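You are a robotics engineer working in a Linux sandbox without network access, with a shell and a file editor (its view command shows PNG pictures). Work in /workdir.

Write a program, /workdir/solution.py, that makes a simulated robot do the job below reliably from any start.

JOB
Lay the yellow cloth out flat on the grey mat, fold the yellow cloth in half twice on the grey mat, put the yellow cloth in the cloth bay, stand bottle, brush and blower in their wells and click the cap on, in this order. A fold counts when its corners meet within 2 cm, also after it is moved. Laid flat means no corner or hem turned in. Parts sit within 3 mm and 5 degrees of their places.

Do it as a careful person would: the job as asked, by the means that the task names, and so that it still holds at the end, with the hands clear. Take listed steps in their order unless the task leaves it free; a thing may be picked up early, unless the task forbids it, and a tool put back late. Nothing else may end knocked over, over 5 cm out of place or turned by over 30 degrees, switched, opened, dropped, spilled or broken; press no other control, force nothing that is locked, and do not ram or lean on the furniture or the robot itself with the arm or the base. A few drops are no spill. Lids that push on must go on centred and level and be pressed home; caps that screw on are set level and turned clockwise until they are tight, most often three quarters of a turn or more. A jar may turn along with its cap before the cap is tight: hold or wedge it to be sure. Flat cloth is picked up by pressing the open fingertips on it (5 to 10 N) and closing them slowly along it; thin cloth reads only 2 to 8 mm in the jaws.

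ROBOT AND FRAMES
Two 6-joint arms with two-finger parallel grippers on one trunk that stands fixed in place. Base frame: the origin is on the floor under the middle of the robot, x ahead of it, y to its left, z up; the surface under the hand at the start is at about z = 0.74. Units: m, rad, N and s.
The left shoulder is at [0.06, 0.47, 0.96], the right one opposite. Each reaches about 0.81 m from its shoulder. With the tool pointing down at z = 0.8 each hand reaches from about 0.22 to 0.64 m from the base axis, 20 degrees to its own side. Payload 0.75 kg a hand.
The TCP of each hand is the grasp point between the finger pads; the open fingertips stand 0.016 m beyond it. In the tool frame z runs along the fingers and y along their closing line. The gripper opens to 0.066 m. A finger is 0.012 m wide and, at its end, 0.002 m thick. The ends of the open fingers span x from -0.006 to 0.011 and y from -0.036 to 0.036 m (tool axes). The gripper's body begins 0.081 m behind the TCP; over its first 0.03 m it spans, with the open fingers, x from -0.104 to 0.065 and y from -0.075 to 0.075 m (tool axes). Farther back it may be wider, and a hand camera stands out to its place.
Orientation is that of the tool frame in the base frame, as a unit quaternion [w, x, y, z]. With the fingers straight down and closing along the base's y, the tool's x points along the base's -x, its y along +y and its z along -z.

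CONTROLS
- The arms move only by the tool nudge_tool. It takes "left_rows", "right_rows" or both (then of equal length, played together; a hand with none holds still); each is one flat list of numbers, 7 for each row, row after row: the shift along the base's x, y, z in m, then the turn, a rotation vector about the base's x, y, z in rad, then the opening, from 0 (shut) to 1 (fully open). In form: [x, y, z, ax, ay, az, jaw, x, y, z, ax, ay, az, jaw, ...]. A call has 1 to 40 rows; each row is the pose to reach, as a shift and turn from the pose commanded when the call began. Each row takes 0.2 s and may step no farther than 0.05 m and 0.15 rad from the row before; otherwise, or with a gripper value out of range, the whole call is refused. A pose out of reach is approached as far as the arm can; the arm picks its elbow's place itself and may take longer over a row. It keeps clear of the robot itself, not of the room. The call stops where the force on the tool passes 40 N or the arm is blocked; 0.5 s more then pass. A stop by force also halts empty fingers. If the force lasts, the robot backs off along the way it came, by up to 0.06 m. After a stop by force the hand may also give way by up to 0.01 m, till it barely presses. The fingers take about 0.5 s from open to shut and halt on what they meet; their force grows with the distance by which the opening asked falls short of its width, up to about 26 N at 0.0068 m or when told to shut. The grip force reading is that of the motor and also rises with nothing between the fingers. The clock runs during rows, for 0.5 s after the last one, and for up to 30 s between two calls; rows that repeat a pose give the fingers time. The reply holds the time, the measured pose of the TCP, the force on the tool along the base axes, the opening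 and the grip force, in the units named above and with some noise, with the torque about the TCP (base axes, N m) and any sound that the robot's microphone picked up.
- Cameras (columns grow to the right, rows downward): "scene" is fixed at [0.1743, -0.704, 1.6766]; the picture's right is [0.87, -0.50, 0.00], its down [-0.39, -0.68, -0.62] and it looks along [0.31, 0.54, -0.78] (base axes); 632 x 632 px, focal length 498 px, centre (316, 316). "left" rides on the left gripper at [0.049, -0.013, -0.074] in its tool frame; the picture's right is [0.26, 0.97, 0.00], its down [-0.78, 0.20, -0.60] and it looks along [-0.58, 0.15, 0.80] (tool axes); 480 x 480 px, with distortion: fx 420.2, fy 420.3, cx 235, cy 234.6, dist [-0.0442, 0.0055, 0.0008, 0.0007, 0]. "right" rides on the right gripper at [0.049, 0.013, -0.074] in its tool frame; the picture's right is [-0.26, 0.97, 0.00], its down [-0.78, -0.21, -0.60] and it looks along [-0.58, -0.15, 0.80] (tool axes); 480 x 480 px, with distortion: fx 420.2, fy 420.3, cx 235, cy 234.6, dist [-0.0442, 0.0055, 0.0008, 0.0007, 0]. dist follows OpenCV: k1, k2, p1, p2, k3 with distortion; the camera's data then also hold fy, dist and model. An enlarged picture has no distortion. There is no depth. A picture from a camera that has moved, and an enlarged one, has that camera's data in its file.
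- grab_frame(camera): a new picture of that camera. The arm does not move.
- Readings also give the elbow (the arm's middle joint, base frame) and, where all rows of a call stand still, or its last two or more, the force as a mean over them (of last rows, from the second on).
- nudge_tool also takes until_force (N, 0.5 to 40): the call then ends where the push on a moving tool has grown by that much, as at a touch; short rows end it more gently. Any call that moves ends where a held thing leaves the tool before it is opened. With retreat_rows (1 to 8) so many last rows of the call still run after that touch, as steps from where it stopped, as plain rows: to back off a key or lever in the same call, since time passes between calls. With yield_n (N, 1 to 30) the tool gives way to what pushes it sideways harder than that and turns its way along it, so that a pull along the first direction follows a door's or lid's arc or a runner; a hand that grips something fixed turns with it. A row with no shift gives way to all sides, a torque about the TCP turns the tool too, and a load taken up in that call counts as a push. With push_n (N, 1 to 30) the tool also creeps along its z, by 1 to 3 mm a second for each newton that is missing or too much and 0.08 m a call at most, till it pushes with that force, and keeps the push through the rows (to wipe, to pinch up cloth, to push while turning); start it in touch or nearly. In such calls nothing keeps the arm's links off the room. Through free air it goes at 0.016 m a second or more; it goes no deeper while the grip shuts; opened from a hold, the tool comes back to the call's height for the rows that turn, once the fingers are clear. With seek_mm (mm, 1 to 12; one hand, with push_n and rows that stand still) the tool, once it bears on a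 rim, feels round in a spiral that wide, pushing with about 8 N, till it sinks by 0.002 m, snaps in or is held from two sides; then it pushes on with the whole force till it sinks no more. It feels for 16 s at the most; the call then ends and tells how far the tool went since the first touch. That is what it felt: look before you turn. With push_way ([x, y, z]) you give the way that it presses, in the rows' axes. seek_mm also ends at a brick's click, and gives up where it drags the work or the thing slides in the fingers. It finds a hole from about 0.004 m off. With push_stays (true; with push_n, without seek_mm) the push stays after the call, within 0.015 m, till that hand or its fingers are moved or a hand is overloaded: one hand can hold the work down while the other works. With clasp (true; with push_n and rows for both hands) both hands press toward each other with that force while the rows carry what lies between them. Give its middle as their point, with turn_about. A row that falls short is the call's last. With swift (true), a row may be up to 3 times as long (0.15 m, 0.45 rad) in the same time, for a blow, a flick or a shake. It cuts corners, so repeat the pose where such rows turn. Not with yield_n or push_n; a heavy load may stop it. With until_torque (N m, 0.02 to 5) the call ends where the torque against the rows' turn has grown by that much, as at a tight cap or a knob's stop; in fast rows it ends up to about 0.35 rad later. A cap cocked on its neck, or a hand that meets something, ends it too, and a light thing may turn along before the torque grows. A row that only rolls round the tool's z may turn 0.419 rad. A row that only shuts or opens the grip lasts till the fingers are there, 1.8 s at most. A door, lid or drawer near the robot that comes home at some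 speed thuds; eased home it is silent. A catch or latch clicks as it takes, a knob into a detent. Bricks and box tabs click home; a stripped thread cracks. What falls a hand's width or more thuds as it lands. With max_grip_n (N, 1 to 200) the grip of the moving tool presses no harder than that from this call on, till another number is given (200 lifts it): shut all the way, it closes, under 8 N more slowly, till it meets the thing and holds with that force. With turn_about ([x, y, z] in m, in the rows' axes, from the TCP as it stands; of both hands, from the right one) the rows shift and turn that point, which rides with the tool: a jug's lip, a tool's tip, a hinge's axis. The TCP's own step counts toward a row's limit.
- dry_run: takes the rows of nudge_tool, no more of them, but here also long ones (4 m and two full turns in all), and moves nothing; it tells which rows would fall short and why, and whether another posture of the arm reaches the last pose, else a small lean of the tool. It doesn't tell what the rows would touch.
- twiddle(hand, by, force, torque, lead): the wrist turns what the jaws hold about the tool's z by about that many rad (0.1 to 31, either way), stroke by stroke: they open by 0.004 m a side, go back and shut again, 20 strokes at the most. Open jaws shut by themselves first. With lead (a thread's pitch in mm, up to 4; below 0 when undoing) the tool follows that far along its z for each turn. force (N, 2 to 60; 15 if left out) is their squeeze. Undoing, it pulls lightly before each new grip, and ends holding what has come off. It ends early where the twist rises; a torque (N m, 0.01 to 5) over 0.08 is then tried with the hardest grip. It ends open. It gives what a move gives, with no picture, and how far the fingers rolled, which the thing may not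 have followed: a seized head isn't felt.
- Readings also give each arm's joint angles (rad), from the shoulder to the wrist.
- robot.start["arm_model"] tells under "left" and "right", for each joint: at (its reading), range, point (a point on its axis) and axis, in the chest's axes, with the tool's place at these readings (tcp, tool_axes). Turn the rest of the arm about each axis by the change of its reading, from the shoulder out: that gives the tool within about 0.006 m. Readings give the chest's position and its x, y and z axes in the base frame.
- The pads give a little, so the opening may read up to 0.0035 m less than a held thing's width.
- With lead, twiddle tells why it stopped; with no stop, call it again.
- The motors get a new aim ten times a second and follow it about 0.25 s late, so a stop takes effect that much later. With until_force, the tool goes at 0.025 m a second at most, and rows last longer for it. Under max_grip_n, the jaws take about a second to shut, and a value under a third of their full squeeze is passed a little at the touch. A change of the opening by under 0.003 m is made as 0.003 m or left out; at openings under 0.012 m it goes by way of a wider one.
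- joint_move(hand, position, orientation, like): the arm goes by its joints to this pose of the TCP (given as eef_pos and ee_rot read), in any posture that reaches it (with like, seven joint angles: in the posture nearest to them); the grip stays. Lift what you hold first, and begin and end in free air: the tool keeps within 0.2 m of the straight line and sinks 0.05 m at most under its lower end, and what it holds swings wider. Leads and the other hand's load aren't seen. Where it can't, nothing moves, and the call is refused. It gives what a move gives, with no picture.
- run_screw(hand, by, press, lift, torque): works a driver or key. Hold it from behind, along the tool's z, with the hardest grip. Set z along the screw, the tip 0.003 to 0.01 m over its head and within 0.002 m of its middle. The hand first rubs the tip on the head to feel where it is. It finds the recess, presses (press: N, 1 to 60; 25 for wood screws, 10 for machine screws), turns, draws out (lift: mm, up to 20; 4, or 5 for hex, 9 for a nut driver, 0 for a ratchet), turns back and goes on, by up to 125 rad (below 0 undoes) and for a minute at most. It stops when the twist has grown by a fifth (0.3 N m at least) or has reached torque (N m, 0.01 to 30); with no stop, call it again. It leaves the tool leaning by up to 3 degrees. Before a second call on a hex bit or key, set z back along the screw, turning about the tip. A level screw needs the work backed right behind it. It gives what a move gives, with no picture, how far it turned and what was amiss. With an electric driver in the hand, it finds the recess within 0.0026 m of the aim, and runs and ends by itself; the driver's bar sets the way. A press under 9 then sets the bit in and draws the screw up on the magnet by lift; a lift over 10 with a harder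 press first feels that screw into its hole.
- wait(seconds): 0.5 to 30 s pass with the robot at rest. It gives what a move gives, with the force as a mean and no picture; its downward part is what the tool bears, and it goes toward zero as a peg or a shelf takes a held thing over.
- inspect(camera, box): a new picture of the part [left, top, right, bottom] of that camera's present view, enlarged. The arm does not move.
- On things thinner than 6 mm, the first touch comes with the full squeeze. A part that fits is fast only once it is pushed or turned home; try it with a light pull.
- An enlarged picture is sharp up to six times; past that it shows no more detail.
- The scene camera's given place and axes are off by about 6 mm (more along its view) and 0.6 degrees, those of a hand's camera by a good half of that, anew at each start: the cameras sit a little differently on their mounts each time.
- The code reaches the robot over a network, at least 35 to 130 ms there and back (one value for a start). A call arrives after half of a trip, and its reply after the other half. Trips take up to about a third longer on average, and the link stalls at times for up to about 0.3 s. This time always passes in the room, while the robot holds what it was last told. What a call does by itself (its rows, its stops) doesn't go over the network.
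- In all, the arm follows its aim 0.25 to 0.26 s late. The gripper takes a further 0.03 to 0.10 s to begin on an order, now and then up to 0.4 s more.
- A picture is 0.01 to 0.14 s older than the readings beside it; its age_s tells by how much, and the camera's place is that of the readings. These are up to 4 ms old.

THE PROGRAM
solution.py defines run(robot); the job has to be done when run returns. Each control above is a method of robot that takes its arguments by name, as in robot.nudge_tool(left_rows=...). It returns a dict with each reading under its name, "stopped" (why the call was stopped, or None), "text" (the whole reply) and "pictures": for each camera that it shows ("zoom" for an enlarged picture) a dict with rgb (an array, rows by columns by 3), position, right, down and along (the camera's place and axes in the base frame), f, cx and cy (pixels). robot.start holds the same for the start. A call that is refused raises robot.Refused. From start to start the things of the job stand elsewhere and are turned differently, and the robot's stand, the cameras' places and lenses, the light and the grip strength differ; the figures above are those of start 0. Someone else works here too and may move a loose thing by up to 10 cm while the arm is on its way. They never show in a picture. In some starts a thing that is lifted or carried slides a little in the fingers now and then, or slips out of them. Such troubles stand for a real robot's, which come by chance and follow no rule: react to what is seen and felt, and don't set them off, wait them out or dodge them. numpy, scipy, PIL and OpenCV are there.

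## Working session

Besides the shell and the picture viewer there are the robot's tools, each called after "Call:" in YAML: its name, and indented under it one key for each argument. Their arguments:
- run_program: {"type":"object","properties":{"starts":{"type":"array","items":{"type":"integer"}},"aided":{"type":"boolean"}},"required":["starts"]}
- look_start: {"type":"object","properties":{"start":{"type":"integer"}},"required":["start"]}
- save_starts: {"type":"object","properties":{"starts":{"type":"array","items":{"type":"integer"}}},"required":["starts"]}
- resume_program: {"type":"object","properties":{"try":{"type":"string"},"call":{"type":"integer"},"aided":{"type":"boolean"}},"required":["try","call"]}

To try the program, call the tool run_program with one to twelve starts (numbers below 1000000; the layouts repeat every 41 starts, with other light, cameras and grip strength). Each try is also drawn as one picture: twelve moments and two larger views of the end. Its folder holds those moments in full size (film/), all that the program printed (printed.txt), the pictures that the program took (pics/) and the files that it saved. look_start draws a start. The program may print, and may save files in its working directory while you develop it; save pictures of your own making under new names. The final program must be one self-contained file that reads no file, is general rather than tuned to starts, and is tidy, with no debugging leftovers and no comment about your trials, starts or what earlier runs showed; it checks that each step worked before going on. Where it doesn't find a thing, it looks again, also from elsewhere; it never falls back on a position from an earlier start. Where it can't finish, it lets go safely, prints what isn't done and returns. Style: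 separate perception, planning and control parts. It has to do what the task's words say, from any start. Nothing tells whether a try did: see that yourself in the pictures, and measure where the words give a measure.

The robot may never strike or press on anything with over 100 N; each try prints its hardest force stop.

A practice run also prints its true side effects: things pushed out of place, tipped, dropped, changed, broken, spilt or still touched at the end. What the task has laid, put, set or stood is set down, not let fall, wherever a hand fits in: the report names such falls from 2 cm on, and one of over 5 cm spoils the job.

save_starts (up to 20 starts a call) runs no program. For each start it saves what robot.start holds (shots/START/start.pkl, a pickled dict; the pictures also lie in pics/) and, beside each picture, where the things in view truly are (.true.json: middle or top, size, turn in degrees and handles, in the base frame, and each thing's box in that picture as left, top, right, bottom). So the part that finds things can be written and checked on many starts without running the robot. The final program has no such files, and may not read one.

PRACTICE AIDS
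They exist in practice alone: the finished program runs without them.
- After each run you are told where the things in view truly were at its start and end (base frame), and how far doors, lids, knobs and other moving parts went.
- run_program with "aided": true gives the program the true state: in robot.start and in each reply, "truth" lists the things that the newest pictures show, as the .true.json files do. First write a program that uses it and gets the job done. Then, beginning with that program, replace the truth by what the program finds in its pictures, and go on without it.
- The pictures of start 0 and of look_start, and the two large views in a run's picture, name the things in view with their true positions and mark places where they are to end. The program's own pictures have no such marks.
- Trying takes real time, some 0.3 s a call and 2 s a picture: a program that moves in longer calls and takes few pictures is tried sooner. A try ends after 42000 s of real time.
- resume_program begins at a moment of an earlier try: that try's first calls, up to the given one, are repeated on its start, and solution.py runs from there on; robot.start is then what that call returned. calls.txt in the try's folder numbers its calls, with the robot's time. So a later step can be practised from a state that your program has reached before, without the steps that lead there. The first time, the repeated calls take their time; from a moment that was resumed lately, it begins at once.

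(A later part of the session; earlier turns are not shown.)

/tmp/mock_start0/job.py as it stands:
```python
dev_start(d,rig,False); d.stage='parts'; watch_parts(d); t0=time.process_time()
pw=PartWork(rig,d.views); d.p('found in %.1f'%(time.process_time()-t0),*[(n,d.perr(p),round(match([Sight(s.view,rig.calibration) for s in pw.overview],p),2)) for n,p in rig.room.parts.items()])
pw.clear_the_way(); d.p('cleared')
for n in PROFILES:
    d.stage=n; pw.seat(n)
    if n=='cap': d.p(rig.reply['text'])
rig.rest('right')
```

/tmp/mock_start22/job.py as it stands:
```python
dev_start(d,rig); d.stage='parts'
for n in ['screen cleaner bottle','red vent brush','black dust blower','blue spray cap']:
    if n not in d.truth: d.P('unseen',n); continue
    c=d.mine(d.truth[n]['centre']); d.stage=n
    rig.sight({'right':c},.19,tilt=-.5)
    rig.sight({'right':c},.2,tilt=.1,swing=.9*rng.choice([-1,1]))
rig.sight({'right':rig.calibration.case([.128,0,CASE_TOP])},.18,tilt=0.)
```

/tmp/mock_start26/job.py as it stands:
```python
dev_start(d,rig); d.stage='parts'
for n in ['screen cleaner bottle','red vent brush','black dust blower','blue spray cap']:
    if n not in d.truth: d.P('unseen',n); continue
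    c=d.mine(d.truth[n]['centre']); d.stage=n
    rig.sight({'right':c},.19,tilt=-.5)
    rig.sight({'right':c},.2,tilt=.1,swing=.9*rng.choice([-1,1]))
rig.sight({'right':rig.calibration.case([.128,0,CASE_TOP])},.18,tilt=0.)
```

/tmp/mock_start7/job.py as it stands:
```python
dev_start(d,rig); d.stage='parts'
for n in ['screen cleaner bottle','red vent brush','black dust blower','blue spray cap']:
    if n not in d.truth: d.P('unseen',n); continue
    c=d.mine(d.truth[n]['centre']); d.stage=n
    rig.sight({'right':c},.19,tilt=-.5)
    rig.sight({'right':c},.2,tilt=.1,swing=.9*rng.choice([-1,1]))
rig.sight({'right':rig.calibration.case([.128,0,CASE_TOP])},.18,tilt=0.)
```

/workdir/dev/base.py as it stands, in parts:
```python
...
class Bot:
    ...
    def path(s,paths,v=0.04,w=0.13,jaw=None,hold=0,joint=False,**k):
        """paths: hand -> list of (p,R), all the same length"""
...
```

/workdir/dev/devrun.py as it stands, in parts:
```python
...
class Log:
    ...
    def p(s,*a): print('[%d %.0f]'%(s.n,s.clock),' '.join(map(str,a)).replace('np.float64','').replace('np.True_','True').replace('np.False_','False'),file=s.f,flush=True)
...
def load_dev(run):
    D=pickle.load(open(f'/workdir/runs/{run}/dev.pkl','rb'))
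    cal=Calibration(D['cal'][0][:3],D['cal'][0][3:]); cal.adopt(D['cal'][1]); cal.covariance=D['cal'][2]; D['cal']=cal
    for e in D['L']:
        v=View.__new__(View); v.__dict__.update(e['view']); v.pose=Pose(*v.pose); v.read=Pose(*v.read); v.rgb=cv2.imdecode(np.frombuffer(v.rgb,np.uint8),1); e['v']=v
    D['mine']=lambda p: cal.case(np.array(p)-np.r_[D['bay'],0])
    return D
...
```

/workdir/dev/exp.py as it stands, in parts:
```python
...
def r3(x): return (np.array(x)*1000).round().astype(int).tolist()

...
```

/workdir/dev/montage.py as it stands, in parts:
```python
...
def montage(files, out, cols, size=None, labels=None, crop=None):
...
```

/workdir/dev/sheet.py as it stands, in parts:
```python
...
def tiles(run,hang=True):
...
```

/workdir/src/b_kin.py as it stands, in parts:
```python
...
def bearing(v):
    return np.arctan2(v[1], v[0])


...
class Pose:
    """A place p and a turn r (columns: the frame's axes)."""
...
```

View /tmp/a.png

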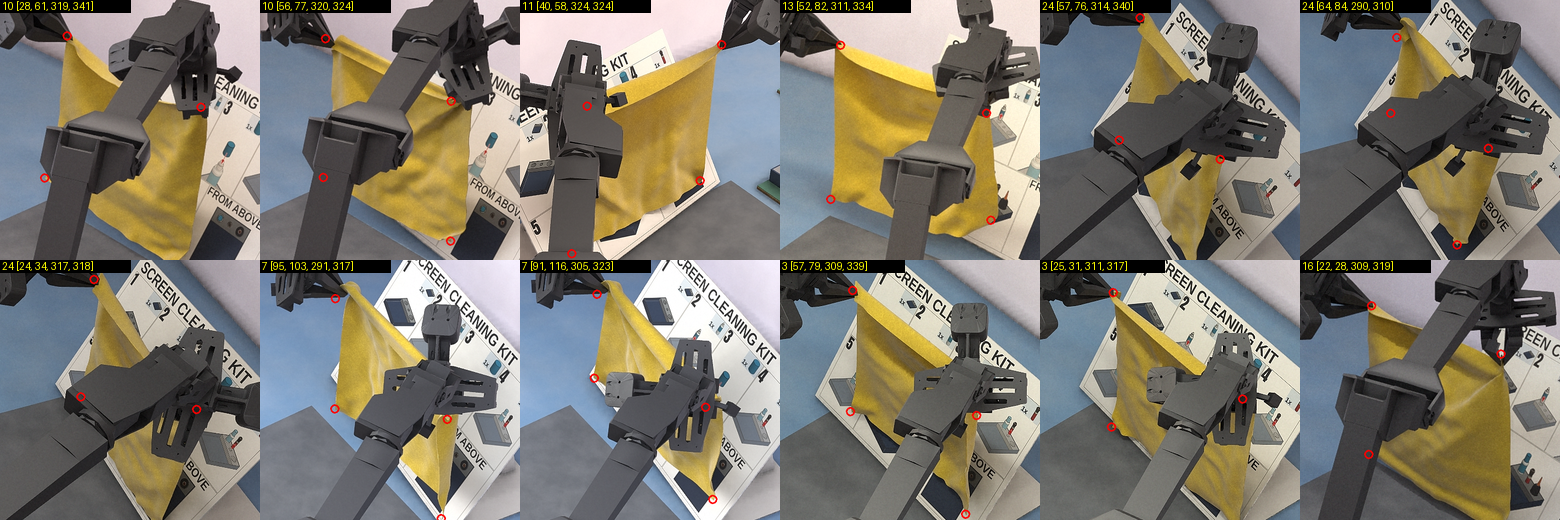

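```bash
cd /workdir; grep -h "spreading:" runs/029_*/printed.txt | sort | uniq -c; grep -B3 "carry raised" runs/029_start2/log.txt | cut -c1-150 | sed -n 1,12p; grep -B2 "carry raised" runs/029_start3[67]/log.txt | cut -c18-170 | head -8; echo; grep -E "stretched|outline area" runs/029_start19/log.txt | tail -6 | cut -c1-230; python - <<'E'
import sys; sys.path.insert(0,'/workdir/dev')
from devrun import *
for r in sorted(glob.glob('/workdir/runs/029_*')):
    D=load_dev(r.split('/')[-1]); m=D['cal'].mat; lf=Pose(*D['leaflet']); print(r[-2:],r3(m.p[:2]),r3(m.inv()(lf.p)[:2]),round(np.degrees(bearing(lf.r[:,0]))),end=' | ')
E
```

```text
      3 spreading: the cloth slipped out
      1 spreading: the corner is no longer there
      1 spreading: the hands were stopped: stopped in row 8 (left hand): the force on the tool passed its limit at 40 N (the readings are from after the stop); the commanded pose is now the measured one
      9 spreading: the left hand cannot hold the cloth there
[51 87] pinched {'r': (0, 38, [406, -104, 803], 0.0031), 'l': (3, 23, [384, 104, 742], 0.0027)} ([[400, -142, 807], [372, -36, 741], [562, 26, 742], [
[52 89] carried {'r': (0, 38, [478, -128, 841], 0.0031), 'l': (3, 23, [477, 91, 835], 0.0027)} ([[453, -149, 860], [429, -68, 764], [562, 31, 742], [4
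[55 97] stretched 253 {'r': (0, 37, [478, -126, 841], 0.0031), 'l': (3, 22, [476, 127, 839], 0.0027)}
[55 97] carry raised Failed('the left hand cannot hold the cloth there')
--
[71 129] pinched {'l': (3, 13, [400, 127, 742], 0.002), 'r': (1, 12, [395, -135, 744], 0.0023)} ([[388, -148, 741], [397, -125, 740], [562, 33, 742], 
[72 131] carried {'l': (3, 12, [475, 115, 832], 0.002), 'r': (0, 16, [474, -153, 834], 0.0023)} ([[470, -165, 824], [408, -138, 741], [562, 33, 742], 
[74 136] stretched 277 {'l': (3, 12, [469, 130, 818], 0.002), 'r': (0, 17, [472, -147, 835], 0.0023)}
[74 136] carry raised Failed('the left hand cannot hold the cloth there')
--
[100 177] pinched {'r': (0, 31, [406, -104, 804], 0.0043), 'l': (3, 17, [390, 101, 743], 0.0031)} ([[411, -135, 807], [384, -70, 741], [562, 37, 742],
[101 180] carried {'r': (0, 30, [478, -127, 839], 0.0043), 'l': (3, 16, [474, 93, 828], 0.0027)} ([[465, -150, 853], [427, -88, 753], [564, 37, 742], 
log.txt-[53 91] carried {'r': (0, 29, [467, -120, 839], 0.0023), 'l': (3, 15, [466, 86, 833], 0.0092)} ([[454, -141, 852], [412, -109, 741], [608, 63, 74
log.txt-[57 101] stretched 274 {'r': (0, 29, [468, -118, 840], 0.0023), 'l': (3, 10, [462, 155, 817], 0.0092)}
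log.txt:[57 101] carry raised Failed('the left hand cannot hold the cloth there')

log.txt-[310 526] carried {'l': (1, 110, [565, -26, 905], 0.0038), 'r': (1, 155, [562, -137, 904], 0.008)} ([[561, -9, 767], [582, -27, 796], [555, -9, 7
log.txt-[311 527] hang {'l': (1, 108, [566, -25, 903], 0.0038), 'r': (1, 155, [562, -136, 904], 0.008)} ([[562, -9, 766], [582, -27, 796], [556, -10, 766
log.txt:[312 527] carry raised Failed('a pose is out of reach')


[211 410] stretched 353 {'l': (0, 54, [466, 196, 817], 0.0022), 'r': (2, 8, [475, -157, 834], 0.0019)}
[217 417] outline area 0.54 ([[451, 233, 743], [590, 23, 741], [441, -206, 741], [583, 62, 755]], 0.55) [((1.0), 2, 5), ((0.22), 1, 39), ((0.93), 0, 4)]
[231 445] stretched 351 {'l': (0, 51, [469, 195, 829], 0.0033), 'r': (2, 14, [473, -156, 843], 0.0026)}
[237 453] outline area 0.55 ([[450, 225, 744], [594, 20, 742], [445, -212, 744], [583, 56, 755]], 0.56) [((1.0), 2, 6), ((0.23), 1, 38), ((1.0), 0, 5)]
[251 482] stretched 354 {'l': (0, 54, [466, 197, 819], 0.0033), 'r': (2, 15, [475, -157, 833], 0.0022)}
[257 490] outline area 0.55 ([[456, 226, 744], [597, 17, 741], [441, -212, 745], [585, 55, 755]], 0.56) [((1.0), 2, 5), ((0.33), 1, 38), ((1.0), 0, 3)]
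10 [434, -69] [240, -20] -10 | 11 [481, -124] [170, 25] 11 | 13 [484, -118] [275, -45] -10 | 16 [431, -172] [220, -100] -9 | 19 [483, -122] [270, 5] -1 | t2 [489, -117] [240, 110] -5 | 24 [487, -68] [175, 24] 1 | t3 [494, -72] [181, 39] -4 | 32 [433, -69] [261, -130] 17 | 36 [479, -117] [256, 26] -21 | 37 [437, -169] [245, 45] -11 | t7 [483, -18] [249, 44] -8 | 
```

```bash
cd /workdir; sed -n '/^\[217 /,/^\[237 /p' runs/029_start19/log.txt | cut -c1-175; python - <<'E'
import sys,re; sys.path.insert(0,'/workdir/dev')
from sheet import *
T=[]
for s,ks in ((19,(1,4,5,6,8,10)),(2,(0,1,2)),(10,(0,1,2,3,4)),(11,(1,2,3)),(32,(1,2,3)),(7,(1,2,3,4))):
    t=tiles(f'029_start{s}',False); T+=[(t[k][0],f'{s} '+t[k][1]) for k in ks]
montage([t[0] for t in T],'/tmp/a.png',8,200,[t[1] for t in T])
E
```

```text
[217 417] outline area 0.54 ([[451, 233, 743], [590, 23, 741], [441, -206, 741], [583, 62, 755]], 0.55) [((1.0), 2, 5), ((0.22), 1, 39), ((0.93), 0, 4)]
[221 421] pinch {'l': ([415, 175, 740], (-0.31), (0.0), 0.7), 'r': ([449, -186, 740], (1.28), (0.0), 0.7)} ([[451, 233, 743], [590, 23, 741], [441, -206, 741], [583, 62, 755]]
[226 428] STOP stopped in row 3 (right hand): the force on the tool passed its limit at 40 N (the readings are from after the stop); the commanded pose is now the measured one
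[227 435] pinched {'l': (0, 48, [421, 170, 743], 0.0033), 'r': (2, 13, [447, -183, 741], 0.0026)} ([[432, 217, 744], [590, 23, 742], [444, -195, 741], [583, 66, 755]], 0.52)
[228 437] carried {'l': (0, 51, [471, 119, 842], 0.0033), 'r': (2, 13, [472, -157, 841], 0.0026)} ([[455, 116, 794], [591, 23, 743], [465, -167, 841], [584, 61, 755]], 0.4)
[231 445] stretched 351 {'l': (0, 51, [469, 195, 829], 0.0033), 'r': (2, 14, [473, -156, 843], 0.0026)}
[232 447] carried {'l': (0, 41, [435, 151, 769], 0.0033), 'r': (2, 13, [434, -191, 755], 0.0026)} ([[436, 181, 741], [594, 21, 742], [427, -201, 754], [583, 56, 755]], 0.51)
[234 451] released ([[450, 225, 744], [594, 20, 742], [445, -212, 744], [583, 56, 755]], 0.56)
[234 451] variant {}
[237 453] outline area 0.55 ([[450, 225, 744], [594, 20, 742], [445, -212, 744], [583, 56, 755]], 0.56) [((1.0), 2, 6), ((0.23), 1, 38), ((1.0), 0, 5)]
```

View /tmp/a.png

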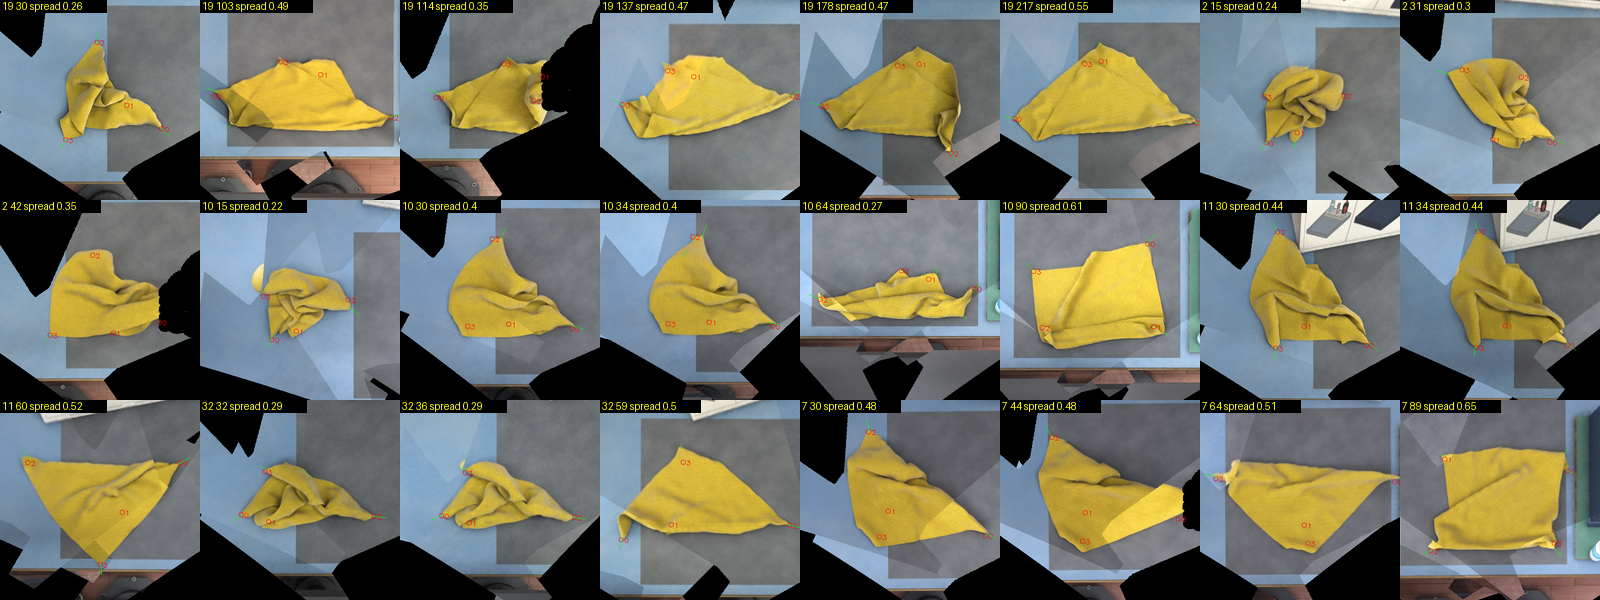

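```bash
cd /workdir; cat runs/043_start2/job.py | cut -c1-250; grep -E "touched|skim|half|scoop|pulled|ends|top|late|down|opened|out|both|lifted" runs/043_start2/log.txt | cut -c1-150; python - <<'E'
import sys; sys.path.insert(0,'/workdir/dev')
from devrun import *
D=load_dev('043_start2'); L=D['L'][-13:]
montage([e['v'].rgb for e in L[:10]],'/tmp/a.png',5,270,[f"{e['n']} {e['v'].camera}" for e in L[:10]])
E
```

```text
begin(2); K0=d.cloth()[0]; far=np.array([0,1]); near=np.array([3,2]); w.held={'left':0.}
class sh: ahead=unit([317,-19,0]); across=np.cross(UP,ahead)
def show(what):
    K=d.cloth()[0]; m=K[far].mean(0)*[1,1,0]+[0,0,TABLE]; R=np.array([sh.ahead,sh.across,UP]).T
    d.P(what,'far',r3((K[far]-m)@R),'near',r3((K[near]-m)@R),'at',r3(m[:2]),'max',max(misses(K)),[rig.opening[h] for h in HANDS])
def T():
    m=at_height(d.cloth()[0][far].mean(0),TABLE); return {'left':m+.003*sh.across,'right':m-.143*sh.across}
scoop('right',np.array([.306,-.159,TABLE])+.02*sh.ahead,sh.across,sh.ahead,.034,.026); show('both')
turn_over(sh,T,show,{'left':.024,'right':.02},pull=np.array([-.05,.04,0]))
w.middle=d.cloth()[0].mean(0)-.08*AHEAD-.08*LEFTWARD; w.outline(distance=.3); show('end')
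[4 185]  touched at 0 [-10, -6, 12]
[5 185]  skim [0, -1, 1] [-2, -3, -4]
[10 187]  half right short by [-5, 6, 1] [-6, -17, 14]
[13 189]  scoop right short by [5, -6, 0] [-7, -6, 5]
[16 190] both far [[4, -5, 1], [-4, 5, 5]] near [[-306, 6, 6], [-314, 10, 17]] at [617, -37] max 319 [0.0023, 0.002]
[17 193] pulled far [[4, -5, 1], [-4, 5, 5]] near [[-305, 13, 18], [-314, 16, 31]] at [568, -6] max 320 [0.0023, 0.002]
[17 193] ends [[0.2, 0.95, 0.2], [0.1, 0.85, 0.0]]
[18 197] top far [[5, -4, 1], [-5, 4, 4]] near [[-158, -3, 171], [-138, -4, 188]] at [555, -2] max 236 [0.0023, 0.002]
[20 199] late far [[5, -4, 1], [-5, 4, 5]] near [[-48, -14, 91], [-27, -1, 86]] at [554, -2] max 105 [0.0023, 0.002]
[26 203] down far [[5, -4, 1], [-5, 4, 4]] near [[-12, -14, 33], [-7, 7, 24]] at [553, -2] max 38 [0.0023, 0.0023]
[30 205] opened far [[5, -6, 1], [-5, 6, 5]] near [[-4, -5, 22], [6, 8, 1]] at [561, -12] max 27 [0.0199, 0.0203]
[31 206] out far [[5, -5, 1], [-5, 5, 5]] near [[-5, -6, 22], [6, 8, 1]] at [562, -13] max 27 [0.0199, 0.0203]
[37 216] outline area 0.27 ([[566, -25, 741], [556, -14, 745], [567, -12, 741], [556, -25, 762]], 0.27) [((0.73), 3, 190), ((1.0), 0, 155), ((1.0), 2,
```

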